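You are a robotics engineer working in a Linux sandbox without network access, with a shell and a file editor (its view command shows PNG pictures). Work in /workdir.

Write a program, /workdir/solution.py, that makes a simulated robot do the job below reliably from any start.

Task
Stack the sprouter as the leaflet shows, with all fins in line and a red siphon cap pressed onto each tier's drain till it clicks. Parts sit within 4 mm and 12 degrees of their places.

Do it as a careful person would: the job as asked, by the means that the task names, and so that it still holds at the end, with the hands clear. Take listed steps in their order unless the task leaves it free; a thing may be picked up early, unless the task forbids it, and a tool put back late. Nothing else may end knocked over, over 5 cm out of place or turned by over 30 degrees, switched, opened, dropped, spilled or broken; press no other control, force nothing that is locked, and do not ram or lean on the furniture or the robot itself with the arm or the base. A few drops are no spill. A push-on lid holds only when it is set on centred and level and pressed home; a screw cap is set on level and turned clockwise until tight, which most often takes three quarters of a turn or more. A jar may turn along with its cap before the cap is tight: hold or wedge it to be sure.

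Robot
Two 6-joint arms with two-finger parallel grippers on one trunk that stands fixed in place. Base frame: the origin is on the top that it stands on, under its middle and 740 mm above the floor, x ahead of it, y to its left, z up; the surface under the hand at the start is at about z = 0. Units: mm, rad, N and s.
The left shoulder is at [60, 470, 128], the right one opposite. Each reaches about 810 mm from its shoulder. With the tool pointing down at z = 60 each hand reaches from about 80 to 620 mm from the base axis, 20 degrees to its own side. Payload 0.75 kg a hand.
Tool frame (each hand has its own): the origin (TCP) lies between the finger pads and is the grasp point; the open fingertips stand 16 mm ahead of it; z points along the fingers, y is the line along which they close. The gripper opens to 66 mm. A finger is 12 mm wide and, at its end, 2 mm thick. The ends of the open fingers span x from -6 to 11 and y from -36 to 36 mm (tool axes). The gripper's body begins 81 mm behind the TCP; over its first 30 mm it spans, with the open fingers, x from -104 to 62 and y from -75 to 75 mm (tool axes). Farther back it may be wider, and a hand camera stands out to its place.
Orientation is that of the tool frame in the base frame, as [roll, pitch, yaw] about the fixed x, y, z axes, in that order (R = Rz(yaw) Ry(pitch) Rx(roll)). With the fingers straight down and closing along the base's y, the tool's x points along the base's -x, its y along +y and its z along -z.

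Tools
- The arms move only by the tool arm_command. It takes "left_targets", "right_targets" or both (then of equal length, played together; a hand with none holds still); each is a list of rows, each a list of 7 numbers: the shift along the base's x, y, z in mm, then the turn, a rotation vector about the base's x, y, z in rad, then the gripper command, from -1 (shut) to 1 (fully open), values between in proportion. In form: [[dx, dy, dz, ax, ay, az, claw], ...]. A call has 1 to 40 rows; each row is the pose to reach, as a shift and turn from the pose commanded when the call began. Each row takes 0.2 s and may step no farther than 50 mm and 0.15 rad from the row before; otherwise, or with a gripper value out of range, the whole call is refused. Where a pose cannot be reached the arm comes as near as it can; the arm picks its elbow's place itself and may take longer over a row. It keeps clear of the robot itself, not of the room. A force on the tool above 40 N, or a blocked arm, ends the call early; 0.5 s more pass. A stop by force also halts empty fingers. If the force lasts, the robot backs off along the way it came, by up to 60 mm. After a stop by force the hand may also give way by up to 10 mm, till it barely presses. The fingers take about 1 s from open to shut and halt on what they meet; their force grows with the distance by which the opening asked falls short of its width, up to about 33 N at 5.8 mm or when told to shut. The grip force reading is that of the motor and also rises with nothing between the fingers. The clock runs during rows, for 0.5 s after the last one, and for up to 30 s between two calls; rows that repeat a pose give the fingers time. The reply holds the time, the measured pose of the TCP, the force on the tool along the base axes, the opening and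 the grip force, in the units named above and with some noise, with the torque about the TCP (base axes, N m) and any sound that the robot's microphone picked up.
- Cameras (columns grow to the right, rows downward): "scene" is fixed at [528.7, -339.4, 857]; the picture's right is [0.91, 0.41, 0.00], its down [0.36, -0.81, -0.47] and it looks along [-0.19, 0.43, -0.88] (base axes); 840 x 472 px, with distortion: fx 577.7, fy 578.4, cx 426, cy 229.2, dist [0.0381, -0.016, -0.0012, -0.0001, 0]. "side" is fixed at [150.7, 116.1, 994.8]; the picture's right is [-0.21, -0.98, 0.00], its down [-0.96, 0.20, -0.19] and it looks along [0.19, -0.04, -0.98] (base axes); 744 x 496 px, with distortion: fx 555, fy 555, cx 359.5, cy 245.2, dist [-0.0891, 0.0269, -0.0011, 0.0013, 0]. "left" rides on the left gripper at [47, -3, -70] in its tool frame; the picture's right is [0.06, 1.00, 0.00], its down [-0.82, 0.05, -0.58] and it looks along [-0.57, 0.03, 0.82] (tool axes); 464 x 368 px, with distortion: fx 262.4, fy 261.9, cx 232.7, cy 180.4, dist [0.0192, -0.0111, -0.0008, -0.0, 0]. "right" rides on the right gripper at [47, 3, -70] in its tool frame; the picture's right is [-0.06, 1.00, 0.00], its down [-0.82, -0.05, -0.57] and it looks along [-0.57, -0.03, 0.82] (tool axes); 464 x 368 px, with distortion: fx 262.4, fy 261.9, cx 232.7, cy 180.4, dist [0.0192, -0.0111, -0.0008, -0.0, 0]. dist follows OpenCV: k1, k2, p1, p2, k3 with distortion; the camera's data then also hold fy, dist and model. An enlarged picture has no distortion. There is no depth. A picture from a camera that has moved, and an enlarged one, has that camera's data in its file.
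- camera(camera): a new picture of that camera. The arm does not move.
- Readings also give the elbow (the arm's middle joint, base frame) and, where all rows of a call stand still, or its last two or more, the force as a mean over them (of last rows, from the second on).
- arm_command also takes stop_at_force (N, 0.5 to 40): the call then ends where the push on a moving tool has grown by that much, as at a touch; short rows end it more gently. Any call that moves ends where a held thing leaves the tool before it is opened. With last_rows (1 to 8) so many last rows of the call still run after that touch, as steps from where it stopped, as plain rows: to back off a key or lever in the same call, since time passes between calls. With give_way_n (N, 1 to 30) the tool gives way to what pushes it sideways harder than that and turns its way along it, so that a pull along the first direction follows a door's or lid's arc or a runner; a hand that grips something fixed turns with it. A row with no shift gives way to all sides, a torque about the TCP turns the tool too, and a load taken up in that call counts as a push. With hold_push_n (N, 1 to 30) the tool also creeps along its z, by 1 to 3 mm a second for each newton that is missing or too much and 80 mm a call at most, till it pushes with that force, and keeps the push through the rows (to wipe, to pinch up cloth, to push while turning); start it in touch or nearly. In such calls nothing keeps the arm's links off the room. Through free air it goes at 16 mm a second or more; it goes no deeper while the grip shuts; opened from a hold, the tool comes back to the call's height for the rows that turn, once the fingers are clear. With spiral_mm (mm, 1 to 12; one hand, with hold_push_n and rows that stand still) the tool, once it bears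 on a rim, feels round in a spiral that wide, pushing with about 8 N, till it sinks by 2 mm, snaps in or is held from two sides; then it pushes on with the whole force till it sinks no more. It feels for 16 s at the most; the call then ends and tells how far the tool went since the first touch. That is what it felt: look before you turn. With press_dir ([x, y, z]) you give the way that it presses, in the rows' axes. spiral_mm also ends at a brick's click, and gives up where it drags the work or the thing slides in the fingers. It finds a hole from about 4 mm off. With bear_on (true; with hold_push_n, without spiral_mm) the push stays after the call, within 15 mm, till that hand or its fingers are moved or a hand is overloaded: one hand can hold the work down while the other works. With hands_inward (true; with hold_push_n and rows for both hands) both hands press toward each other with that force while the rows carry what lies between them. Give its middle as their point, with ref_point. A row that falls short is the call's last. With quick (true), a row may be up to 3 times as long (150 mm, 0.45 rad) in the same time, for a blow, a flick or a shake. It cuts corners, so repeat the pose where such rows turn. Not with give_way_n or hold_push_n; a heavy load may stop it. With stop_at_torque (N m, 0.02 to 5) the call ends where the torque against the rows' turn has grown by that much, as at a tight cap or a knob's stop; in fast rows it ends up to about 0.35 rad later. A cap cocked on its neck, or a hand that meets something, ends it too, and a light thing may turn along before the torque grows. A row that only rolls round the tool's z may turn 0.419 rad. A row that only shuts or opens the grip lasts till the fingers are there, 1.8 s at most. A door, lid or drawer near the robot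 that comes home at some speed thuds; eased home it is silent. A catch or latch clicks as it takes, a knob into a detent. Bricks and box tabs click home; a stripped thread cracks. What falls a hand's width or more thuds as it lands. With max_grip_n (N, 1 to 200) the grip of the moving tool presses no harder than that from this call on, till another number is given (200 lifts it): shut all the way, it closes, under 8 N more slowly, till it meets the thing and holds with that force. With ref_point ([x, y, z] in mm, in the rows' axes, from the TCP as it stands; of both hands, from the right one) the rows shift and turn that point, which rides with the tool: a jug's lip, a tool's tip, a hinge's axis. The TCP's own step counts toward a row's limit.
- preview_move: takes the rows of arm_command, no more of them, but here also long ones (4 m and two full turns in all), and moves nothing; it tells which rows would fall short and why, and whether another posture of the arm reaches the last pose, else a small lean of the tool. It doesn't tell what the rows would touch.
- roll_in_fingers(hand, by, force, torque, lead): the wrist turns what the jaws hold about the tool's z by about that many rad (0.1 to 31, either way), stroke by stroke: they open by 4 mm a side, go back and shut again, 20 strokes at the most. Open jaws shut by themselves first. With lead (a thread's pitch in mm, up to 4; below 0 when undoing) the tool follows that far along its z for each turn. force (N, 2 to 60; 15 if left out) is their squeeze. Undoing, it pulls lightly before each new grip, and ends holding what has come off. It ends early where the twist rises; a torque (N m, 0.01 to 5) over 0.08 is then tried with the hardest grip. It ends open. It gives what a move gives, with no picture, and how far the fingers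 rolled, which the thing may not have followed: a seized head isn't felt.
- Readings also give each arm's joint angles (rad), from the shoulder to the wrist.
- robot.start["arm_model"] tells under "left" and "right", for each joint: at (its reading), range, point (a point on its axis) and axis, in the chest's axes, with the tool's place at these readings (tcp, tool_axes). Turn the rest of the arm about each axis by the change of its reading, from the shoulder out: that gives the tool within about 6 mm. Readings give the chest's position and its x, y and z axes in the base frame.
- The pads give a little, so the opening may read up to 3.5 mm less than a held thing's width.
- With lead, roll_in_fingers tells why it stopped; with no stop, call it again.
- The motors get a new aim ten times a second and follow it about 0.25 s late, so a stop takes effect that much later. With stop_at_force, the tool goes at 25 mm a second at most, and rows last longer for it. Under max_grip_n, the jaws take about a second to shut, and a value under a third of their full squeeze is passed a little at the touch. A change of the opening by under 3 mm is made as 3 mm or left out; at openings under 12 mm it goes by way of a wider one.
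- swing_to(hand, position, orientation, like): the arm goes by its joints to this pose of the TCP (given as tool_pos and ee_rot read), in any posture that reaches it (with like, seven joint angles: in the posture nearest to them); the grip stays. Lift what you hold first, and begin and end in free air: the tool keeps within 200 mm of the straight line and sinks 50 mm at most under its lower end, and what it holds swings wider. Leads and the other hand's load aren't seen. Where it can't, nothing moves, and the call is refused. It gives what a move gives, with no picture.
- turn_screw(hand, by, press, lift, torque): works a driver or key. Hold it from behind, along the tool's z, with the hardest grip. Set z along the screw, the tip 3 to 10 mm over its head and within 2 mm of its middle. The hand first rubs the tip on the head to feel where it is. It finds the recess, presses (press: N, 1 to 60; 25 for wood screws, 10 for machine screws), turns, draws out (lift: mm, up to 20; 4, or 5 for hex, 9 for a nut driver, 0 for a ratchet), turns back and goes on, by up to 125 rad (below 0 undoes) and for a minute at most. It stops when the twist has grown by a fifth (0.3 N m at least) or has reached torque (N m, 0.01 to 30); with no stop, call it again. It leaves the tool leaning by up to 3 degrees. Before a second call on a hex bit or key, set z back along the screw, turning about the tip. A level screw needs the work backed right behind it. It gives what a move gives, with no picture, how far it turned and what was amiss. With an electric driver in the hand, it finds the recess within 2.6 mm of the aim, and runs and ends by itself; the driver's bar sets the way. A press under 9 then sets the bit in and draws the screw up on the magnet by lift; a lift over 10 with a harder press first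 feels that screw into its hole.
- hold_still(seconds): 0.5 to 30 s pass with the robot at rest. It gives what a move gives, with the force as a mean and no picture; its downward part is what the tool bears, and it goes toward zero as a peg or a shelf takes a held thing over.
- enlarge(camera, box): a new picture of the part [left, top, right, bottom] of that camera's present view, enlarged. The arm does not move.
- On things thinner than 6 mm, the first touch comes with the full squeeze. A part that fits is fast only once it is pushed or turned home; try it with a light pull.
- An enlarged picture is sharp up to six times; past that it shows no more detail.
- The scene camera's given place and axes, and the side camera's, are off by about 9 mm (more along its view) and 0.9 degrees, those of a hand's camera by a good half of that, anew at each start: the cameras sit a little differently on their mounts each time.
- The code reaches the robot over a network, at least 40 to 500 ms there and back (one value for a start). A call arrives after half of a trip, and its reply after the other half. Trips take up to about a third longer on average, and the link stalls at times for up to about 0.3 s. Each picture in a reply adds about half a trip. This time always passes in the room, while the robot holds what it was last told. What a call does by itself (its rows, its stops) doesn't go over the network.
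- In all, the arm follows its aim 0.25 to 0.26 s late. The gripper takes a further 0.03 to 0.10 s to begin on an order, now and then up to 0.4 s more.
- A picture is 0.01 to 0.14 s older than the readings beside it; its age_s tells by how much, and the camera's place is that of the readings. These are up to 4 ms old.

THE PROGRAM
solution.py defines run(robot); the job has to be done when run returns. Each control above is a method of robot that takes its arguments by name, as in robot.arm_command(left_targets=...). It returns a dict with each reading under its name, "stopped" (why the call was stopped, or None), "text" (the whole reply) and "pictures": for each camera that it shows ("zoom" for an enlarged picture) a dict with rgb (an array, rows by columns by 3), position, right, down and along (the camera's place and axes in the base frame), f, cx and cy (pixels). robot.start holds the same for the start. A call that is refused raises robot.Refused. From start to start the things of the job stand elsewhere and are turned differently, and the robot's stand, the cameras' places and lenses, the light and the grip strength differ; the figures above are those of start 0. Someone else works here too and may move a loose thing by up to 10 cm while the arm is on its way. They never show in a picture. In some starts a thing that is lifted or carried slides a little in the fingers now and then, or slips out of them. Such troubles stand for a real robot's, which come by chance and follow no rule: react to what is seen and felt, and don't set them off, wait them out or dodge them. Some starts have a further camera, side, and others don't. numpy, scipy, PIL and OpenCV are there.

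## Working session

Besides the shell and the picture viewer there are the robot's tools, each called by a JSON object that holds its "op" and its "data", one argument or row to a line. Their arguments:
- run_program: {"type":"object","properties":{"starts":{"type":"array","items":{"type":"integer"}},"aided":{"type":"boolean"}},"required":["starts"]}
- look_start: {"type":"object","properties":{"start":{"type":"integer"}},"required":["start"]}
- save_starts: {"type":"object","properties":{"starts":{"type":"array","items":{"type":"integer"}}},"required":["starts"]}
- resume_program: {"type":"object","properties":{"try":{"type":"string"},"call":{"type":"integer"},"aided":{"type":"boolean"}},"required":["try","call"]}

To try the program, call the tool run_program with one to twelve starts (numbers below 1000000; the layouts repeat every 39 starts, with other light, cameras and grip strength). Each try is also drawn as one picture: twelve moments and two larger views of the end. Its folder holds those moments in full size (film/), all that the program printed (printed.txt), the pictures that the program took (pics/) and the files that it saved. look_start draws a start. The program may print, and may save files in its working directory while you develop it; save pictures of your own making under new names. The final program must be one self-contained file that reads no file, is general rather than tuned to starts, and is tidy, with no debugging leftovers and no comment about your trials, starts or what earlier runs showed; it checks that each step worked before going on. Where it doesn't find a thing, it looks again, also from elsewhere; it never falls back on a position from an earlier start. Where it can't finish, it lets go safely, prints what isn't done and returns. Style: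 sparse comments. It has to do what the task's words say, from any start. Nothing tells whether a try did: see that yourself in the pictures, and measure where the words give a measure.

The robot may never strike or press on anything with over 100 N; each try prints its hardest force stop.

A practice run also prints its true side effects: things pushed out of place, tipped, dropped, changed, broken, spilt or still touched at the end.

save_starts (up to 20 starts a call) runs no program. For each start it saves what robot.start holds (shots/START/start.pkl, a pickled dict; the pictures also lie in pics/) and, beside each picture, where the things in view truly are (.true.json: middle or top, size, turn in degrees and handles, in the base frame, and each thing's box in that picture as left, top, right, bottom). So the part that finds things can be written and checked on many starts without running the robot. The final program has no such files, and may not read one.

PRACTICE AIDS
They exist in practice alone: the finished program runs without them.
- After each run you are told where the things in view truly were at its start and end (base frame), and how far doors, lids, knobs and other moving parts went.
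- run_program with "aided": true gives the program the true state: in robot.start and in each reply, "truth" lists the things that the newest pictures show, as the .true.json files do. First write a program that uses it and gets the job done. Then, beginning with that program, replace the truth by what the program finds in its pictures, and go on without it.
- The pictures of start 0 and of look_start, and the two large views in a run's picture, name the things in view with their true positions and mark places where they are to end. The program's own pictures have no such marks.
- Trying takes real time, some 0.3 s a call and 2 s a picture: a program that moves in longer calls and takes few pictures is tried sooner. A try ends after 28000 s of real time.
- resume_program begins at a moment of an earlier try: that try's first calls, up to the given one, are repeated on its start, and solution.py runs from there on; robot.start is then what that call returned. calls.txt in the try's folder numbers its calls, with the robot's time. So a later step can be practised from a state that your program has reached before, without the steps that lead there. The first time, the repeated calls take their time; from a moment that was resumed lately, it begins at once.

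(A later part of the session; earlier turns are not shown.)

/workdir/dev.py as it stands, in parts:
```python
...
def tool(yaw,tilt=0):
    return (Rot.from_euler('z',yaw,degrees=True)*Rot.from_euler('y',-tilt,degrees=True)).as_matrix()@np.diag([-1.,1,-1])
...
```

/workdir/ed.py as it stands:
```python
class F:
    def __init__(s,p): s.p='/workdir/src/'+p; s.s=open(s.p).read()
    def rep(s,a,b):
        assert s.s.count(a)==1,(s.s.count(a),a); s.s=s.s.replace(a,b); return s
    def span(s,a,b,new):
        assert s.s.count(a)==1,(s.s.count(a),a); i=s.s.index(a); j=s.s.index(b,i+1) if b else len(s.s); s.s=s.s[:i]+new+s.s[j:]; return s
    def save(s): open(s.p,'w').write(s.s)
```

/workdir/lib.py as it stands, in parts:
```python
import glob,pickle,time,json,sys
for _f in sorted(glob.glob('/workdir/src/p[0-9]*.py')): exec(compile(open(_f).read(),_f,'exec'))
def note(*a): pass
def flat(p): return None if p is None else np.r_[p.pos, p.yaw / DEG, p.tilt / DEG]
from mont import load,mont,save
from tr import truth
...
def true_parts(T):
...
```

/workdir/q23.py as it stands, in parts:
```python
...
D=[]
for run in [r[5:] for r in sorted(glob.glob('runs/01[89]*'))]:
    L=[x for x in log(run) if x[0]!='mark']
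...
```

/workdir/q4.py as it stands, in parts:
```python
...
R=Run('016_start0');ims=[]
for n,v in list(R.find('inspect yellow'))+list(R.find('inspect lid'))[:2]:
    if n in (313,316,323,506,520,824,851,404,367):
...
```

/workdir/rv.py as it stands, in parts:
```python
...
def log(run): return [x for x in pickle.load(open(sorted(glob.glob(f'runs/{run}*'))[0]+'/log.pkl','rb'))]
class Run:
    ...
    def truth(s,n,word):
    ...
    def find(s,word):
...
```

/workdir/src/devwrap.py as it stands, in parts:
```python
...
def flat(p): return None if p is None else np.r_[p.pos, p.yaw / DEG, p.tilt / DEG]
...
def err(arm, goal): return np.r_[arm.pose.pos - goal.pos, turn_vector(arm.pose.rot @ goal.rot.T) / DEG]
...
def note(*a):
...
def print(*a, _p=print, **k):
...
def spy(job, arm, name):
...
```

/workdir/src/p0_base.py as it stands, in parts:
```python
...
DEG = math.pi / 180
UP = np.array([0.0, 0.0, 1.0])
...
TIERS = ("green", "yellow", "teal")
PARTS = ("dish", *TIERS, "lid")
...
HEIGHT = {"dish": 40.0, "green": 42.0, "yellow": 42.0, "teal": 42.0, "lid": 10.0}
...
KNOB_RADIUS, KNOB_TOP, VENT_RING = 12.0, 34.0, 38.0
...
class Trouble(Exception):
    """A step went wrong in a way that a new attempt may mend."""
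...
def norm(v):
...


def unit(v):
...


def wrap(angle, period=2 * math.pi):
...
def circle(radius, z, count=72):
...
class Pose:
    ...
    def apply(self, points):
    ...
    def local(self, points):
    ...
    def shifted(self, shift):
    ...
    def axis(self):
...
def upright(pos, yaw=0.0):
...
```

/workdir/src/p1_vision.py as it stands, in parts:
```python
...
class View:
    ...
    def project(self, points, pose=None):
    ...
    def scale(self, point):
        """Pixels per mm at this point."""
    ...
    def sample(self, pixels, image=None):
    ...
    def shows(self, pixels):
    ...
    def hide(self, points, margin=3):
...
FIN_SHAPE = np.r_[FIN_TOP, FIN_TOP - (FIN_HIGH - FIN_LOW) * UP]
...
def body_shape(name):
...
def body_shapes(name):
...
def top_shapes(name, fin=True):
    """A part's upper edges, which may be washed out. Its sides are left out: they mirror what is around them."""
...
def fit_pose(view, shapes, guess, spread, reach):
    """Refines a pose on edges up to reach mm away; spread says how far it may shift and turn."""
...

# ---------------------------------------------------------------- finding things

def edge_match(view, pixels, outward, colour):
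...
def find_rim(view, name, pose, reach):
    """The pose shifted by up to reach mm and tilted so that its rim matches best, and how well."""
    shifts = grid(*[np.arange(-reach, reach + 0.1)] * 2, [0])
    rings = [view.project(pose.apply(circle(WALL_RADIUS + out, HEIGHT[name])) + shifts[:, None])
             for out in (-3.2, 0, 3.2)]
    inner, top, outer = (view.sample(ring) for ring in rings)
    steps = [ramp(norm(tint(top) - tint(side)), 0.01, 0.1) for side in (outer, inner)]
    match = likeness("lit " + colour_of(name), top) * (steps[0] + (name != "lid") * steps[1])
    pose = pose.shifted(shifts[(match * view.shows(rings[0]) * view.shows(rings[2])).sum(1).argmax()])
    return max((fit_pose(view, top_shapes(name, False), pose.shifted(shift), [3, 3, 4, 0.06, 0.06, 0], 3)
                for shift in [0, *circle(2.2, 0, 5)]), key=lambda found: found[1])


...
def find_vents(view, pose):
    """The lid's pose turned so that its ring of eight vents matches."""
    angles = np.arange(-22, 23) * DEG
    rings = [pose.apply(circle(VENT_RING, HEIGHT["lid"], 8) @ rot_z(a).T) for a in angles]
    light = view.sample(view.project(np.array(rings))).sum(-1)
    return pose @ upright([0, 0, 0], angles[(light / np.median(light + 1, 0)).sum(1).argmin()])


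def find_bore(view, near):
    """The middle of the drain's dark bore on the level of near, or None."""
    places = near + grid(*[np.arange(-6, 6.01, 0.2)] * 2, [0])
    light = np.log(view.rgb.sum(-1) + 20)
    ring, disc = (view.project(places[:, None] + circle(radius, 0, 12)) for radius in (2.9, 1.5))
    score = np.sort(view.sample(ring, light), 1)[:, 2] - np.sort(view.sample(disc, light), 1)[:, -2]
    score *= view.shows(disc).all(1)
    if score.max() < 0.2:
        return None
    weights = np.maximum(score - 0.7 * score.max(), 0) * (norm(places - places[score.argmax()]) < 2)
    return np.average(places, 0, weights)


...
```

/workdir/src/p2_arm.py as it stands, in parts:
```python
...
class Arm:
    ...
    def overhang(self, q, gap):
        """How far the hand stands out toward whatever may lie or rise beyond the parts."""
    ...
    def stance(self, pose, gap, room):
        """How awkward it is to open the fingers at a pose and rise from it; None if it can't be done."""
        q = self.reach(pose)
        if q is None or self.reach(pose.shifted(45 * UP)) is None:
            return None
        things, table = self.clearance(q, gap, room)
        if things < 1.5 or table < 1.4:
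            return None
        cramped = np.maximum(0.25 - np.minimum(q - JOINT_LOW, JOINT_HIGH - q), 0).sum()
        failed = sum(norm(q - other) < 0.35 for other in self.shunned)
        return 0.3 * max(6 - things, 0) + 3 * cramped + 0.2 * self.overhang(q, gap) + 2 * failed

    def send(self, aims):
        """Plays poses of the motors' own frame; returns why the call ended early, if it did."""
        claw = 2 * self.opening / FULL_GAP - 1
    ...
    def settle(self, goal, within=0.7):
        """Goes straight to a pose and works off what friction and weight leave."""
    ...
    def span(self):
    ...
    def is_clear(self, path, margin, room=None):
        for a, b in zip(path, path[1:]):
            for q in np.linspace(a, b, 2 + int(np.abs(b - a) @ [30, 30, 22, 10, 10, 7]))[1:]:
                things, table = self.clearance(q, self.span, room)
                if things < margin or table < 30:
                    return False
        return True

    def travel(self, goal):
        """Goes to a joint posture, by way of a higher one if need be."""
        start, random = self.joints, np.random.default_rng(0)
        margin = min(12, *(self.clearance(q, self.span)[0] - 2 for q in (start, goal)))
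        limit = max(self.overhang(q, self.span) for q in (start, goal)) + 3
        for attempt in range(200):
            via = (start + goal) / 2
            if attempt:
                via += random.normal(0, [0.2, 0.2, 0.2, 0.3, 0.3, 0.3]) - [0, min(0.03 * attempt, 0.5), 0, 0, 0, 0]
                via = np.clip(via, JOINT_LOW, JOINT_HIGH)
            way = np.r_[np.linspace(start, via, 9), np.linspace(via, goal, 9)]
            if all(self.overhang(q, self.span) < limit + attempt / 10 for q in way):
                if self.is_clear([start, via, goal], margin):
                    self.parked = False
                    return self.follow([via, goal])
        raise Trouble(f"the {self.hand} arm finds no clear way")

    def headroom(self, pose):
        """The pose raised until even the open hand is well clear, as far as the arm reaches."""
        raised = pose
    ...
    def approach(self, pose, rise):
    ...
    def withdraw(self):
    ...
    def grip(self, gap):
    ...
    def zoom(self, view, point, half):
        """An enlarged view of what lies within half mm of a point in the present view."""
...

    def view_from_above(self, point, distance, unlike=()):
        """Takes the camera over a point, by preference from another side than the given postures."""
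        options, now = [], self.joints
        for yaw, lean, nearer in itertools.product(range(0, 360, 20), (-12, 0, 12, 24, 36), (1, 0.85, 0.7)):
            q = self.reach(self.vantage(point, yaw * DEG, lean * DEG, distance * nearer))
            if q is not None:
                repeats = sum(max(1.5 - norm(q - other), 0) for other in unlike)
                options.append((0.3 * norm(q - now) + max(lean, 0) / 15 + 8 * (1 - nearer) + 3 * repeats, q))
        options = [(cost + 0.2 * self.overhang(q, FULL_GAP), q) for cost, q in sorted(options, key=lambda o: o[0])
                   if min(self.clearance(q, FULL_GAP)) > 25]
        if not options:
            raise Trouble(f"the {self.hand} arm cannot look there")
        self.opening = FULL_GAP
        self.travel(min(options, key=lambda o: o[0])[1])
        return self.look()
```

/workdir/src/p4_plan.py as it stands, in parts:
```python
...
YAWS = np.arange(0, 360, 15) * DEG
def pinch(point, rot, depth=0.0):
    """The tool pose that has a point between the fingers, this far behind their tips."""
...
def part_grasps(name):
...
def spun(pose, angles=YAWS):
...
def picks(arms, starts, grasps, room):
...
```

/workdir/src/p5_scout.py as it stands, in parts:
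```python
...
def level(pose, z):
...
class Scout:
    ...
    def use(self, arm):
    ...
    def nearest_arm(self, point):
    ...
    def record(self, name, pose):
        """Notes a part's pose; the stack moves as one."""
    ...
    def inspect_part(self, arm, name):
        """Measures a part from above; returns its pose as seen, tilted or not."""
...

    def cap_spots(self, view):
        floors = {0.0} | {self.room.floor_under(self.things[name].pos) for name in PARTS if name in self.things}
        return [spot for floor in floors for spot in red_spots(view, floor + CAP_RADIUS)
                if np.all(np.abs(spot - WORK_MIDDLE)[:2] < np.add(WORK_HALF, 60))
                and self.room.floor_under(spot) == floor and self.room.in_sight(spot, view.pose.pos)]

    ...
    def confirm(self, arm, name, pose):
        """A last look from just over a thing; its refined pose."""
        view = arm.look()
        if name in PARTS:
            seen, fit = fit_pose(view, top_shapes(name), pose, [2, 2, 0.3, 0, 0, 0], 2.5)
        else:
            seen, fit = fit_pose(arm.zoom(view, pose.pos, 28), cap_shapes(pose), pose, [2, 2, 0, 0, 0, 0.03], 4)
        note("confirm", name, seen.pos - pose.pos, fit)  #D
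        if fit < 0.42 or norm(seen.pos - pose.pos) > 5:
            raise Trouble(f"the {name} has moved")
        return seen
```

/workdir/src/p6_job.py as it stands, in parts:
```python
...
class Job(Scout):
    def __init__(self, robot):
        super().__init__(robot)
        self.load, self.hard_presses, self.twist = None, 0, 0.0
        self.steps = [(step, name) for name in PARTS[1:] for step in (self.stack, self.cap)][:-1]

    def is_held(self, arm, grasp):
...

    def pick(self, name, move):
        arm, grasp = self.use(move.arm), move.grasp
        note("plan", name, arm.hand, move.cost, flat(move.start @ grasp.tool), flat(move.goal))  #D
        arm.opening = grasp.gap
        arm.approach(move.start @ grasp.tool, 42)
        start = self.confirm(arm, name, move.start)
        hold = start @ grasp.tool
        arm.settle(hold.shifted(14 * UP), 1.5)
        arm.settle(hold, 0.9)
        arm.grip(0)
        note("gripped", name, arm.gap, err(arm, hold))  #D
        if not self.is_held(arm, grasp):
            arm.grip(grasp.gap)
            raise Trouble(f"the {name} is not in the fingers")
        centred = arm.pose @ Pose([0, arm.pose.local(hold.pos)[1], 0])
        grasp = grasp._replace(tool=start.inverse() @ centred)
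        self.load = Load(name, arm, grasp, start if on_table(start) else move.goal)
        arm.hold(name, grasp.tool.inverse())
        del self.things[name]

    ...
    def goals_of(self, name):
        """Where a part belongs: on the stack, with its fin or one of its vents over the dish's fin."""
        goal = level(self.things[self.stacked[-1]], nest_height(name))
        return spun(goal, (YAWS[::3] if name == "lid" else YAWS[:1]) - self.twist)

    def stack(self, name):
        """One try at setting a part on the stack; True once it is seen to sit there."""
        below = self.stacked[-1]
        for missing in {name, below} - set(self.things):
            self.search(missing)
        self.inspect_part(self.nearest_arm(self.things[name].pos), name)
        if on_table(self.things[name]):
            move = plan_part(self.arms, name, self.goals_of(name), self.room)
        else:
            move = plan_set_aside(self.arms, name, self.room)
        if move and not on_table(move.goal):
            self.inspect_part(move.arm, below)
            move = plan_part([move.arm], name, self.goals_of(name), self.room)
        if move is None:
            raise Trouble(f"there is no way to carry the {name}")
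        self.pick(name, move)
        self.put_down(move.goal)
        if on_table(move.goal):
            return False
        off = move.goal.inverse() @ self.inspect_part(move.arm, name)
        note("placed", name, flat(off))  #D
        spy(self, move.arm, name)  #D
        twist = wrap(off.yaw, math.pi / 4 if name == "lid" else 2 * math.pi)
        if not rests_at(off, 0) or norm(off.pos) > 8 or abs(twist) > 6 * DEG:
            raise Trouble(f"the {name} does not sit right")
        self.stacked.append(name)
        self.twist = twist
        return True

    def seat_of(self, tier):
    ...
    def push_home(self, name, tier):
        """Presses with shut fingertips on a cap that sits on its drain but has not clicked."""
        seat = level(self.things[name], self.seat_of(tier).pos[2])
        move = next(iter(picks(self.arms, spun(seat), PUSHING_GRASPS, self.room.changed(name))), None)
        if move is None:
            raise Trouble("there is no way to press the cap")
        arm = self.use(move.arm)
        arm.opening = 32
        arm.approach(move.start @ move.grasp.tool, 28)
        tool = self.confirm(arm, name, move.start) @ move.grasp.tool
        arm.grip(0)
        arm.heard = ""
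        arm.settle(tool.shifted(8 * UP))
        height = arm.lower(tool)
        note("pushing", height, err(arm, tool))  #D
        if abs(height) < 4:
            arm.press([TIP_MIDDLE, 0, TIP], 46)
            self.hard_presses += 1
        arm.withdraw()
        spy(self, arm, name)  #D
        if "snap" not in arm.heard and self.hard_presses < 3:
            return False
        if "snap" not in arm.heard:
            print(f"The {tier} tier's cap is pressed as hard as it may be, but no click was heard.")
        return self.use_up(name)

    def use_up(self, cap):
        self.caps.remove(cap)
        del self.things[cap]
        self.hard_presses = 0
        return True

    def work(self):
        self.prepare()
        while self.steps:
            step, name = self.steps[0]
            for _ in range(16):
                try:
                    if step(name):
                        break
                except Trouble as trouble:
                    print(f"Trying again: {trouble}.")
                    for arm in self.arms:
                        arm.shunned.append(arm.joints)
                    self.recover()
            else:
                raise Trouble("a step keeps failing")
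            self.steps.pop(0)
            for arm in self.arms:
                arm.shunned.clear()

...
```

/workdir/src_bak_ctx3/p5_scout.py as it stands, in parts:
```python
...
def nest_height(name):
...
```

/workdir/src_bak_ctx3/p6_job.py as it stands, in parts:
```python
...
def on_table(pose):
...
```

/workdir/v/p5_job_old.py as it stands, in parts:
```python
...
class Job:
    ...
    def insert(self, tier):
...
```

```bash
cd /workdir
cp -r src src_bak_ctx4 && cat > /tmp/e1.py <<'E'
import sys; sys.path.insert(0,'/workdir')
from ed import F
f=F('p1_vision.py')
f.rep('''    pose = pose.shifted(shifts[(match * view.shows(rings[0]) * view.shows(rings[2])).sum(1).argmax()])
    return max((fit_pose(view, top_shapes(name, False), pose.shifted(shift), [3, 3, 4, 0.06, 0.06, 0], 3)
                for shift in [0, *circle(2.2, 0, 5)]), key=lambda found: found[1])
''','''    pose = pose.shifted(shifts[(match * view.shows(rings[0]) * view.shows(rings[2])).sum(1).argmax()])
    return fit_rim(view, top_shapes(name, False), pose, [3, 3, 4, 0.06, 0.06, 0])
''')
f.rep('''# ---------------------------------------------------------------- finding things
''','''def fit_rim(view, shapes, guess, spread):
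    """A rim's two edges are easily mistaken for each other, so its fit begins at several places."""
    return max((fit_pose(view, shapes, guess.shifted(shift), spread, 3) for shift in [0, *circle(2.2, 0, 5)]),
               key=lambda found: found[1])


# ---------------------------------------------------------------- finding things
''')
f.span('''    angles = np.arange(-22, 23) * DEG
''','''

def find_bore''','''    inner, ring, outer = (np.log(view.sample(view.project(pose.apply(circle(VENT_RING + out, HEIGHT["lid"], 360))))
                                 .sum(-1) + 20) for out in (-8, 0, 8))
    wave = np.fft.rfft(np.maximum(np.minimum(inner, outer) - ring, 0))[8]
    return pose @ upright([0, 0, 0], -np.angle(wave) / 8)
''')
f.save()
f=F('p2_arm.py')
f.rep('''        failed = sum(norm(q - other) < 0.35 for other in self.shunned)
        return 0.3 * max(6 - things, 0) + 3 * cramped + 0.2 * self.overhang(q, gap) + 2 * failed
''','''        failed = sum(norm(q - other) < 0.35 for other in self.shunned)
        # A stretched arm is unsteady, which matters most up on the stack.
        stretched = max(1.15 - q[2], 0) * (20 if pose.pos[2] > 50 else 2)
        return 0.3 * max(6 - things, 0) + 3 * cramped + stretched + 0.2 * self.overhang(q, gap) + 2 * failed
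''')
f.rep('def view_from_above(self, point, distance, unlike=()):','def view_from_above(self, point, distance, unlike=(), leans=(-12, 0, 12, 24, 36)):')
f.rep('range(0, 360, 20), (-12, 0, 12, 24, 36), (1, 0.85, 0.7)','range(0, 360, 20), leans, (1, 0.85, 0.7)')
f.save()
f=F('p5_scout.py')
f.rep('''            seen, fit = fit_pose(view, top_shapes(name), pose, [2, 2, 0.3, 0, 0, 0], 2.5)
''','''            seen, fit = fit_rim(view, top_shapes(name), pose, [2, 2, 0.3, 0, 0, 0])
''')
f.rep('''    def cap_spots(self, view):
''','''    def top_offset(self, view):
        """How far the stack's top stands off the dish's axis in a slanted view, or None."""
        top = self.stacked[-1]
        upper, upper_fit = fit_rim(view, top_shapes(top, False), self.things[top], [3, 3, 0, 0, 0, 0])
        for name in self.stacked:
            pose = level(upper, nest_height(name))
            view.hide(pose.apply(FIN_SHAPE), round(5 * view.scale(pose.pos)))
            if name != "dish":
                view.hide(pose.apply(body_shape(name)), 0)
        lower, lower_fit = fit_pose(view, body_shapes("dish"), level(upper, 0), [4, 4, 0, 0, 0, 0], 7)
        note("plumb", top, upper.pos - lower.pos, upper_fit, lower_fit)  #D
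        return (upper.pos - lower.pos) * [1, 1, 0] if min(upper_fit, lower_fit) > 0.45 else None

    def plumb(self, arm):
        """How far the stack's top stands off the dish's axis, as seen from two sides."""
        offsets, tried = [], []
        while len(tried) < 5:
            dish, top = self.things["dish"], self.things[self.stacked[-1]]
            view = self.use(arm).view_from_above(dish.pos + 20 * UP, 370, tried, (8,))
            tried.append(arm.joints)
            offset = self.top_offset(arm.zoom(view, (dish.pos + top.pos) / 2 + 30 * UP, 75 + 0.4 * top.pos[2]))
            offsets += [] if offset is None else [offset]
            if len(offsets) == 2:
                for lean in (8, 22, 22):  #D
                    view = arm.view_from_above(dish.pos + 20 * UP, 370, tried, (lean,)); tried.append(arm.joints)  #D
                    self.top_offset(arm.zoom(view, (dish.pos + top.pos) / 2 + 30 * UP, 75 + 0.5 * top.pos[2]))  #D
                return np.mean(offsets, 0)
        raise Trouble("the side of the stack is not to be seen")

    def cap_spots(self, view):
''')
f.save()
f=F('p6_job.py')
f.rep('''        self.load, self.hard_presses, self.twist = None, 0, 0.0
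        self.steps = [(step, name) for name in PARTS[1:] for step in (self.stack, self.cap)][:-1]
''','''        self.load, self.tries, self.fin_line = None, 0, 0.0
        self.steps = [(step, name) for name in PARTS[1:] for step in (self.stack, self.cap, self.centre)
                      if name in TIERS or step != self.cap]
''')
f.span('''    def pick(self, name, move):
''','''        centred = ''','''    def pinch(self, name, move, shift=0.0):
        """Shuts the fingers on a thing, or this far beside it; returns the thing's pose."""
        arm, grasp = self.use(move.arm), move.grasp
        note("plan", name, arm.hand, move.cost, flat(move.start @ grasp.tool), flat(move.goal))  #D
        arm.opening = grasp.gap
        arm.approach(move.start @ grasp.tool, 42)
        pose = self.confirm(arm, name, move.start).shifted(shift)
        hold = pose @ grasp.tool
        arm.settle(hold.shifted(14 * UP), 1.5)
        arm.settle(hold, 0.9 if on_table(pose) else 0.6)
        arm.grip(0)
        note("gripped", name, arm.gap, err(arm, hold))  #D
        if not self.is_held(arm, grasp):
            arm.grip(grasp.gap)
            raise Trouble(f"the {name} is not in the fingers")
        return pose

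    def pick(self, name, move):
        arm, grasp, start = move.arm, move.grasp, self.pinch(name, move)
''')
f.rep("arm.pose.local(hold.pos)[1]","arm.pose.local(start.apply(grasp.tool.pos))[1]")
f.span('''        goal = level(self.things[self.stacked[-1]], nest_height(name))
''','''
    def stack(self''','''        top = self.things[self.stacked[-1]]
        if name == TIERS[0] or abs(wrap(top.yaw - self.fin_line)) > 9 * DEG:
            self.fin_line = top.yaw
        return spun(upright([*top.pos[:2], nest_height(name)], self.fin_line), YAWS[::3] if name == "lid" else [0])
''')
f.rep('abs(twist) > 6 * DEG','abs(twist) > 7 * DEG')
f.rep('''        self.twist = twist
        return True
''','''        return True

    def centre(self, name):
        """Each part has some play in the next, so the top one is pinched back over the dish's axis."""
        arm = self.nearest_arm(self.things[name].pos)
        if name in TIERS or self.tries:
            self.inspect_part(arm, name)
        offset, pose = self.plumb(arm), self.things[name]
        spy(self, arm, name)  #D
        if norm(offset) < (2.0 if self.tries < 2 else 3.0):
            return True
        self.tries += 1
        grasps = [grasp for grasp in part_grasps(name) if abs(unit(offset) @ pose.rot @ grasp.tool.rot[:, 1]) > 0.9]
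        move = next(iter(picks(self.arms, [pose], grasps, self.room)), None)
        if move is None:
            raise Trouble(f"there is no way to shift the {name}")
        self.record(name, self.pinch(name, move, -offset))
        move.arm.grip(move.grasp.gap)
        move.arm.withdraw()
        return False
''')
f.s=f.s.replace('self.hard_presses += 1','self.tries += 1').replace('self.hard_presses < 3','self.tries < 3')
f.rep('''        self.hard_presses = 0
''','')
f.rep('''            self.steps.pop(0)
''','''            self.steps.pop(0)
            self.tries = 0
''')
f.save()
E
python3 /tmp/e1.py && ./build.sh dev && cat t3.py | head -40
cat > t9.py <<'E'
from rv import *
for run in [r[5:] for r in sorted(glob.glob('runs/01[89]*'))]:
    R=Run(run);o=[]
    for n,x in R.find('inspect lid'):
        v=R.view(n);T=true_parts(R.truth(n,'lid'))['lid'];p=upright(x[:3],x[3]*DEG)
        o.append(f"{wrap(p.yaw-T.yaw,math.pi/4)/DEG:.0f}>{wrap(find_vents(v,p).yaw-T.yaw,math.pi/4)/DEG:.1f}")
    print(run,*o)
E
python3 t9.py
```

```text
1853 solution.py
from lib import *
class Rb: pass
LY={2:150,4:150,11:150,13:150,18:150,30:150,15:50,17:50,21:50}
def leaflet_dist(c,r,s):
    x,y,z=c.T;face=z*.5-(x-572)*.866
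    return (np.maximum(np.maximum(face,np.abs(y-LY.get(s,100))-210),z-265)-r).min()
def one(s,rng=None):
    T=truth(s);rb=Rb();rb.start=load(s);room=Room();room.things.update(true_parts(T));room.leaflet=upright([572,LY.get(s,100),0]);room.fence_in();rng=np.random.default_rng(s)
    pan=[t for t in T if 'foil pan' in t['name']];pany=LY.get(s,100)-302
    for i,t in enumerate(t for t in T if t['name']=='siphon cap'): room.things[f'cap{i}']=lying_cap(t['centre'],rng.uniform(0,6.3)) if t['tilt']>45 else upright(t['centre'])
    arms=[Arm(rb,h,room) for h in SHOULDER];out=[];t0=time.time();worst=[999,999]
    def do(name,m):
        for a in arms:a.reluctance=1.*(a is not m.arm)
        for p in(m.start,m.goal):
            c,r=m.arm.body(m.arm.reach(p@m.grasp.tool),m.grasp.gap);worst[0]=min(worst[0],leaflet_dist(c,r,s))
            worst[1]=min(worst[1],(np.maximum(np.maximum(c[:,1]-pany,np.abs(c[:,0]-382)-172),c[:,2]-45)-r).min())
        out.append(f"{name[0]}{m.arm.hand[0].upper()}{round(180-(m.start@m.grasp.tool).tilt/DEG)}:{m.cost:.0f}");room.things[name]=m.goal
    below='dish'
    for name in (*TIERS,'lid'):
        goal=room.things[below].shifted((HEIGHT[below]-FOOT)*UP);goals=spun(goal,YAWS[::3]) if name=='lid' else [goal]
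        for k in range(3):
            m=plan_part(arms,name,goals,room)
            if m is None:out.append('FAIL '+name);room.things[name]=goal;break
            do(name,m)
            if m.goal.pos[2]>20:break
        below=name
        if name=='lid':break
        seat=goal@Pose(drain_of(name)+(DRAIN_SEAT+CAP_HALF)*UP)
        cap=min((n for n in room.things if n not in PARTS and room.things[n].pos[2]<20),key=lambda n:-room.things[n].pos[1])
        for k in range(4):
            m=plan_cap(arms,cap,seat,room)
            if m is None:out.append('FAIL cap');room.things[cap]=seat;break
            do(cap,m)
            if m.goal.pos[2]>20:break
        out.append('|')
    return f"{s} {' '.join(out)} leaf {worst[0]:.0f} pan {worst[1]:.0f} {time.time()-t0:.0f}s"
if __name__=='__main__':
    import multiprocessing as mp
    with mp.Pool(2) as p:
        for o in p.imap(one,eval(sys.argv[1])):print(o,flush=True)
018_start0 -1>-0.2 1>0.1
018_start14 0>0.4 0>0.3 0>0.4 1>0.4
018_start18 0>0.3 -0>-0.2
019_start1 1>0.5 0>0.3 0>0.5
019_start27 0>0.1 0>-0.3 -5>-0.2 -1>-0.1 0>-0.4 0>0.1
019_start28 0>0.5 5>0.2 -0>-0.3
019_start31 -1>0.4 0>0.5
019_start5 1>0.5 0>0.5 -1>-0.2
019_start8 0>-0.0 -4>-0.7
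```

```bash
cd /workdir && timeout 570 python3 t3.py 'range(39)' | sed 's/ | /|/g' | cut -c1-150
```

```text
0 gR0:1 cL0:2 cR45:2 cL0:2|yL0:0 cR0:2 cR45:2 cL12:3|tL0:1 cR0:2 cR45:2 cL0:2|lL28:4 leaf 30 pan 5 15s
1 gL0:0 cL0:1 cL45:1 cL0:1|yL0:0 cR0:2 cR45:1 cL0:2|tL0:1 cR0:2 cR45:2 cL12:3|lL28:4 leaf 48 pan 9 30s
2 gL0:0 cL0:1 cL45:1 cL0:1|yL0:0 cL45:1 cL0:1|tL0:0 cL45:2 cL0:1|lL15:3 leaf 62 pan 35 10s
3 gL0:0 cL0:1 cL45:2 cL0:1|yL0:0 cR0:2 cL45:2 cL0:1|tL0:0 cR20:5 cL45:2 cL0:1|lL28:4 leaf 17 pan 12 9s
4 gL0:0 cL0:1 cL45:1 cL0:1|yL0:0 cR0:1 cR45:1 cL0:2|tL0:1 cR20:3 cR45:2 cL0:2|lL15:3 leaf 34 pan 12 15s
5 gL0:0 cL45:2 cL0:1|yL0:0 cR20:3 cR45:1 cL0:2|tL0:0 cR20:5 cR45:2 cL0:2|lL28:4 leaf 18 pan 14 15s
6 gL0:0 cL0:1 cL45:2 cL0:1|yL0:0 cR0:2 cR45:1 cL0:2|tL0:0 cR0:3 cL45:2 cL0:1|lL28:4 leaf 22 pan 21 15s
7 gL0:0 cL0:0 cL45:1 cL0:1|yL0:0 cR0:2 cR45:1 cL0:2|tL0:1 cR0:2 cR45:1 cL0:2|lL28:4 leaf 70 pan 47 26s
8 gL0:0 cL0:1 cL45:1 cL0:1|yL0:0 cR14:7 cL45:2 cL0:1|tL0:1 cR20:4 cR45:1 cL0:2|lL28:4 leaf 13 pan 6 21s
9 gL0:0 cL45:1 cL0:1|yL0:0 cR0:2 cR45:1 cL12:3|tL0:1 cR0:2 cL45:2 cL0:1|lL28:4 leaf 58 pan 14 11s
10 gL0:0 cL0:1 cL45:2 cL0:1|yL0:0 cR0:2 cL45:2 cL0:1|tL0:0 cR20:3 cR45:2 cL0:2|lL28:4 leaf 26 pan 30 18s
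11 gL0:0 cL0:1 cL45:1 cL0:1|yL0:0 cR20:4 cL45:2 cL0:1|tL0:0 cL24:4|lL15:3 leaf 51 pan 15 12s
12 gL0:0 cL0:0 cL45:1 cL0:1|yL0:0 cR0:2 cR45:1 cL0:2|tL0:0 cR20:5 cL45:2 cL0:1|lL28:4 leaf 32 pan 4 21s
13 gL0:1 cL45:2 cL0:1|yL0:0 cL35:3 cL45:1 cL0:1|tL0:0 cR14:7 cR45:2 cL0:2|lL15:3 leaf 23 pan 12 11s
14 gL0:1 cL45:4 cL0:1|yL0:0 cR0:2 cL45:2 cL0:1|tL0:0 cR20:8 cR45:2 cL0:2|lL28:4 leaf 20 pan 19 13s
15 gR0:0 cL0:2 cL45:1 cL0:1|yL0:0 cR20:3 cR45:3 cL12:4|tL0:0 cR0:2 cR45:3 cL24:4|lL28:4 leaf 22 pan 27 22s
16 gL0:1 cL0:1 cL45:2 cL0:1|yL0:0 cR45:2 cL0:2|tL0:1 cR20:4 cR45:2 cL0:2|lL28:4 leaf 14 pan 10 14s
17 gR0:0 cL0:2 cR45:3 cL0:2|yL0:0 cR0:1 cR45:2 cR24:4|tL0:1 cR0:2 cR45:1 cL0:2|lR28:4 leaf 21 pan 20 15s
18 gL0:0 cL0:1 cL45:1 cL0:1|yL0:0 cL45:2 cL0:1|tL0:0 cR35:13 cR45:1 cL0:2|lL15:3 leaf 24 pan -7 22s
19 gL0:0 cL0:1 cL45:2 cL0:1|yL0:0 cR0:2 cL45:2 cL0:1|tL0:0 cR45:4 cL0:2|lL15:4 leaf 41 pan 13 14s
20 gL0:0 cL0:1 cL45:2 cL0:1|yL0:0 cR0:1 cL45:2 cL0:1|tL0:0 cR20:9 cR45:1 cL0:2|lL28:4 leaf 20 pan 20 24s
21 gR0:0 cL0:2 cR45:2 cL0:2|yL0:0 cR0:2 cR45:2 cL0:2|tL0:1 cR0:2 cL45:2 cL0:1|lR28:4 leaf 42 pan 5 24s
22 gL0:0 cL0:1 cL45:1 cL0:1|yL0:0 cL45:2 cL12:2|tL0:0 cR20:4 cR45:1 cL0:2|lL15:3 leaf 21 pan 20 17s
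23 gL0:0 cL0:1 cL45:1 cL0:1|yL0:0 cL0:1 cL45:1 cL0:1|tL0:0 cL20:2 cL45:1 cL0:1|lL28:4 leaf 34 pan 96 32s
24 gL0:1 cL0:1 cL45:1 cL0:1|yL0:0 cR0:2 cL45:2 cL0:1|tL0:0 cR45:3 cL0:2|lL28:4 leaf 58 pan 33 15s
25 gL0:0 cL0:1 cR45:2 cL0:2|yL0:0 cR0:2 cR45:1 cL0:2|tL0:0 cR0:3 cL45:2 cL0:1|lL28:4 leaf 29 pan 4 18s
26 gL0:1 cL0:1 cL45:2 cL0:1|yL0:0 cR45:2 cL0:2|tL0:1 cR0:2 cL45:2 cL0:1|lL15:3 leaf 41 pan 10 16s
27 gL0:0 cL0:1 cL45:1 cL0:1|yL0:0 cR0:2 cR45:1 cL12:3|tL0:0 cR35:19 cR45:1 cL0:2|lL28:4 leaf 13 pan 3 29s
28 gL0:0 cL0:1 cL45:1 cL0:1|yL0:0 cR14:7 cR45:1 cL0:3|tL0:0 cR14:7 cR45:1 cL0:2|lL28:4 leaf 17 pan 3 22s
29 gL0:1 cL0:0 cL45:1 cL0:1|yL0:0 cR0:2 cL45:2 cL0:1|tL0:0 cR0:2 cR45:2 cL0:2|lL28:4 leaf 41 pan 11 17s
30 gL0:1 cL0:1 cL45:1 cL0:1|yL0:0 cL0:1 cL45:1 cL0:1|tL0:0 cR20:3 cR45:1 cL0:2|lL15:3 leaf 36 pan 10 22s
31 gL0:0 cL0:1 cL45:2 cL0:1|yL0:0 cR0:2 cR45:1 cL12:3|tL0:1 cR20:4 cR45:1 cL0:2|lL28:4 leaf 33 pan -0 21s
32 gL0:1 cL0:1 cL45:1 cL0:1|yL0:0 cR0:2 cR45:2 cL12:3|tL0:0 cR0:2 cL45:2 cL0:1|lL15:3 leaf 38 pan 11 14s
33 gL0:0 cL0:1 cL45:2 cL0:1|yL0:0 cR0:3 cR45:1 cL0:2|tL0:0 cR0:2 cR45:1 cL0:2|lL15:3 leaf 38 pan 13 24s
34 gL0:1 cL0:1 cL45:1 cL0:1|yL0:0 cR0:2 cR45:1 cL0:2|tL0:0 cR0:2 cL45:2 cL0:1|lL28:4 leaf 33 pan 11 20s
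35 gL0:1 cL0:1 cL45:1 cL0:1|yL0:0 cL45:2 cL0:1|tL0:0 cR20:3 cR45:1 cL0:2|lL28:4 leaf 31 pan 25 13s
36 gL0:1 cL0:1 cR45:2 cL0:2|yL0:0 cL45:2 cL0:1|tL0:0 cR45:4 cL0:2|lL15:3 leaf 76 pan 38 6s
37 gL0:1 cL0:1 cL45:1 cL0:1|yL0:0 cR0:2 cR45:1 cL0:2|tL0:1 cR0:2 cR45:2 cL0:2|lL15:4 leaf 37 pan 20 16s
38 gL0:0 cL45:1 cL0:1|yL0:0 cR0:2 cR45:1 cL0:2|tL0:0 cR0:2 cL45:2 cL0:1|lL28:4 leaf 54 pan 8 11s
```

{"op": "run_program", "data": {
  "starts": [17,21,12,20],
  "aided": true
}}

```text
start 17: the program ran to its end; ended at 1446 s after 1029 calls; force stops 0; side effects: none; picture: runs/020_start17/film.png
truly, at the start (base frame, mm): drip dish middle [254.0, 52.0, 20.0], turned -85.0 degrees; wheat tier middle [296.0, -146.0, 21.0], turned -73.0 degrees; lentil tier middle [443.0, 146.0, 21.0], turned -30.0 degrees; radish tier middle [196.0, 232.0, 21.0], turned 154.0 degrees; sprouter lid middle [480.0, -62.0, 17.0], turned -80.0 degrees; siphon cap middle [422.0, -188.0, 9.0], turned -118.0 degrees; siphon cap middle [559.0, -203.0, 9.0], turned -59.0 degrees; siphon cap middle [439.0, 323.0, 9.0], turned -94.0 degrees; pineapple cube middle [319.0, -305.0, 25.0], turned -89.0 degrees; carrot stub middle [382.0, -304.0, 19.0], turned -89.0 degrees; apple wedge middle [253.0, -302.0, 18.0], turned -68.0 degrees; cucumber round middle [445.0, -302.0, 24.0], turned -69.0 degrees; pineapple cube middle [318.0, -376.0, 25.0], turned -66.0 degrees; carrot stub middle [381.0, -375.0, 19.0], turned -111.0 degrees; apple wedge middle [253.0, -376.0, 18.0], turned -108.0 degrees; shallow foil pan middle [382.0, -375.0, 11.0], turned -90.0 degrees
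truly, at the end (base frame, mm): drip dish middle [249.0, 51.0, 20.0], turned -78.0 degrees; wheat tier middle [248.0, 50.0, 54.0], turned -74.0 degrees; lentil tier middle [254.0, 47.0, 89.0], turned 51.0 degrees; radish tier middle [196.0, 232.0, 21.0], turned 154.0 degrees; sprouter lid middle [480.0, -62.0, 17.0], turned -80.0 degrees; siphon cap middle [234.0, 71.0, 88.0], turned -45.0 degrees; siphon cap middle [380.0, 24.0, 13.0], turned -74.0 degrees; siphon cap middle [288.0, 61.0, 53.0], turned -124.0 degrees; apple wedge middle [256.0, -447.0, 18.0], turned -109.0 degrees; pineapple cube middle [316.0, -445.0, 25.0], turned -105.0 degrees; apple wedge middle [253.0, -376.0, 18.0], turned -108.0 degrees; pineapple cube middle [318.0, -376.0, 25.0], turned -66.0 degrees; carrot stub middle [382.0, -445.0, 19.0], turned -70.0 degrees; carrot stub middle [381.0, -375.0, 19.0], turned -111.0 degrees; pineapple cube middle [319.0, -305.0, 25.0], turned -89.0 degrees; apple wedge middle [253.0, -302.0, 18.0], turned -68.0 degrees
Trying again: the cap 2 has moved.
Trying again: a move was refused: row 1 steps farther than a row can; nothing moved.
Trying again: a move was refused: row 1 steps farther than a row can; nothing moved.
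Trying again: a cap was not where it had been.
Trying again: the drain is not to be seen.
Trying again: the drain is not to be seen.
Trying again: the drain is not to be seen.
Trying again: the drain is not to be seen.
Trying again: something is in the way of the left hand.
Trying again: the drain is not to be seen.
Trying again: the drain is not to be seen.
Trying again: the drain is not to be seen.
Trying again: the drain is not to be seen.
Stopped, since a step keeps failing. Not done: cap yellow, centre yellow, stack teal, cap teal, centre teal, stack lid, centre lid
calls 1022

start 21: the program ran to its end; ended at 1021 s after 695 calls; force stops 0; side effects: none; picture: runs/020_start21/film.png
truly, at the start (base frame, mm): drip dish middle [271.0, 48.0, 20.0], turned -89.0 degrees; wheat tier middle [236.0, -140.0, 21.0], turned -142.0 degrees; lentil tier middle [475.0, 144.0, 21.0], turned -40.0 degrees; radish tier middle [161.0, 248.0, 21.0], turned -74.0 degrees; sprouter lid middle [483.0, -72.0, 17.0], turned -83.0 degrees; siphon cap middle [361.0, -103.0, 9.0], turned -135.0 degrees; siphon cap middle [502.0, -212.0, 9.0], turned 45.0 degrees; siphon cap middle [472.0, 276.0, 9.0], turned 48.0 degrees; pineapple cube middle [319.0, -305.0, 25.0], turned -89.0 degrees; carrot stub middle [382.0, -304.0, 19.0], turned -89.0 degrees; apple wedge middle [253.0, -302.0, 18.0], turned -68.0 degrees; cucumber round middle [445.0, -302.0, 24.0], turned -69.0 degrees; kale floret middle [510.0, -302.0, 23.0], turned -85.0 degrees; pineapple cube middle [318.0, -376.0, 25.0], turned -66.0 degrees; carrot stub middle [381.0, -375.0, 19.0], turned -111.0 degrees; shallow foil pan middle [382.0, -375.0, 11.0], turned -90.0 degrees
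truly, at the end (base frame, mm): drip dish middle [272.0, 48.0, 20.0], turned -89.0 degrees; wheat tier middle [271.0, 49.0, 54.0], turned -88.0 degrees; lentil tier middle [278.0, 46.0, 89.0], turned 32.0 degrees; radish tier middle [278.0, 52.0, 124.0], turned 152.0 degrees; sprouter lid middle [283.0, 48.0, 155.0], turned -44.0 degrees; siphon cap middle [314.0, 51.0, 53.0], turned -80.0 degrees; siphon cap middle [267.0, 76.0, 88.0], turned 11.0 degrees; siphon cap middle [269.0, 22.0, 123.0], turned -44.0 degrees; apple wedge middle [256.0, -447.0, 18.0], turned -109.0 degrees; pineapple cube middle [316.0, -445.0, 25.0], turned -105.0 degrees; apple wedge middle [253.0, -376.0, 18.0], turned -108.0 degrees; pineapple cube middle [318.0, -376.0, 25.0], turned -66.0 degrees; carrot stub middle [382.0, -445.0, 19.0], turned -70.0 degrees; carrot stub middle [381.0, -375.0, 19.0], turned -111.0 degrees; apple wedge middle [253.0, -302.0, 18.0], turned -68.0 degrees; pineapple cube middle [319.0, -305.0, 25.0], turned -89.0 degrees
The sprouter is stacked and all three caps are on.
calls 695

start 12: the program ran to its end; ended at 1096 s after 795 calls; force stops 0; side effects: none; picture: runs/020_start12/film.png
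truly, at the start (base frame, mm): drip dish middle [286.0, 86.0, 20.0], turned -103.0 degrees; wheat tier middle [244.0, -89.0, 21.0], turned -100.0 degrees; lentil tier middle [475.0, 194.0, 21.0], turned -40.0 degrees; radish tier middle [221.0, 334.0, 21.0], turned -133.0 degrees; sprouter lid middle [461.0, -25.0, 17.0], turned -92.0 degrees; siphon cap middle [578.0, -159.0, 9.0], turned 28.0 degrees; siphon cap middle [468.0, -154.0, 9.0], turned 44.0 degrees; siphon cap middle [343.0, 273.0, 9.0], turned -171.0 degrees; pineapple cube middle [319.0, -255.0, 25.0], turned -89.0 degrees; carrot stub middle [381.0, -254.0, 19.0], turned -89.0 degrees; apple wedge middle [253.0, -252.0, 18.0], turned -68.0 degrees; cucumber round middle [445.0, -252.0, 24.0], turned -69.0 degrees; pineapple cube middle [318.0, -326.0, 25.0], turned -66.0 degrees; carrot stub middle [381.0, -325.0, 19.0], turned -111.0 degrees; apple wedge middle [253.0, -326.0, 18.0], turned -108.0 degrees; shallow foil pan middle [382.0, -325.0, 11.0], turned -90.0 degrees
truly, at the end (base frame, mm): drip dish middle [286.0, 86.0, 20.0], turned -103.0 degrees; wheat tier middle [285.0, 86.0, 54.0], turned -102.0 degrees; lentil tier middle [291.0, 82.0, 89.0], turned 18.0 degrees; radish tier middle [293.0, 88.0, 124.0], turned 139.0 degrees; sprouter lid middle [297.0, 83.0, 155.0], turned -103.0 degrees; siphon cap middle [278.0, 60.0, 123.0], turned -34.0 degrees; apple wedge middle [255.0, -397.0, 18.0], turned -109.0 degrees; pineapple cube middle [316.0, -395.0, 25.0], turned -105.0 degrees; carrot stub middle [382.0, -395.0, 19.0], turned -70.0 degrees; pineapple cube middle [318.0, -326.0, 25.0], turned -66.0 degrees; apple wedge middle [253.0, -326.0, 18.0], turned -108.0 degrees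; week box middle [324.0, -650.0, 30.0], turned -90.0 degrees; carrot stub middle [381.0, -325.0, 19.0], turned -111.0 degrees; cucumber round middle [445.0, -397.0, 24.0], turned -70.0 degrees; shallow foil pan middle [382.0, -325.0, 11.0], turned -90.0 degrees; pineapple cube middle [319.0, -255.0, 25.0], turned -89.0 degrees
Trying again: a cap was not where it had been.
The sprouter is stacked and all three caps are on.
calls 795

start 20: the program ran to its end; ended at 1151 s after 771 calls; force stops 0; side effects: none; picture: runs/020_start20/film.png
truly, at the start (base frame, mm): drip dish middle [240.0, 110.0, 20.0], turned -84.0 degrees; wheat tier middle [210.0, -75.0, 21.0], turned 170.0 degrees; lentil tier middle [475.0, 194.0, 21.0], turned -40.0 degrees; radish tier middle [277.0, 346.0, 21.0], turned -163.0 degrees; sprouter lid middle [481.0, -18.0, 17.0], turned -102.0 degrees; siphon cap middle [371.0, -40.0, 9.0], turned -71.0 degrees; siphon cap middle [584.0, -139.0, 9.0], turned 81.0 degrees; siphon cap middle [451.0, 415.0, 9.0], turned -107.0 degrees; pineapple cube middle [319.0, -255.0, 25.0], turned -89.0 degrees; apple wedge middle [253.0, -252.0, 18.0], turned -68.0 degrees; carrot stub middle [382.0, -254.0, 19.0], turned -89.0 degrees; cucumber round middle [445.0, -252.0, 24.0], turned -69.0 degrees; pineapple cube middle [318.0, -326.0, 25.0], turned -66.0 degrees; apple wedge middle [253.0, -326.0, 18.0], turned -108.0 degrees; carrot stub middle [381.0, -325.0, 19.0], turned -111.0 degrees; shallow foil pan middle [382.0, -325.0, 11.0], turned -90.0 degrees
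truly, at the end (base frame, mm): drip dish middle [240.0, 110.0, 20.0], turned -84.0 degrees; wheat tier middle [240.0, 110.0, 54.0], turned -84.0 degrees; lentil tier middle [247.0, 108.0, 89.0], turned 35.0 degrees; radish tier middle [247.0, 114.0, 124.0], turned 155.0 degrees; sprouter lid middle [253.0, 111.0, 155.0], turned -129.0 degrees; siphon cap middle [235.0, 137.0, 88.0], turned -44.0 degrees; siphon cap middle [240.0, 83.0, 123.0], turned -127.0 degrees; siphon cap middle [282.0, 114.0, 53.0], turned -55.0 degrees; apple wedge middle [256.0, -397.0, 18.0], turned -109.0 degrees; pineapple cube middle [316.0, -395.0, 25.0], turned -105.0 degrees; apple wedge middle [253.0, -326.0, 18.0], turned -108.0 degrees; pineapple cube middle [318.0, -326.0, 25.0], turned -66.0 degrees; carrot stub middle [382.0, -395.0, 19.0], turned -70.0 degrees; week box middle [324.0, -650.0, 30.0], turned -90.0 degrees; carrot stub middle [381.0, -325.0, 19.0], turned -111.0 degrees; cucumber round middle [445.0, -397.0, 24.0], turned -70.0 degrees
The sprouter is stacked and all three caps are on.
calls 771
```

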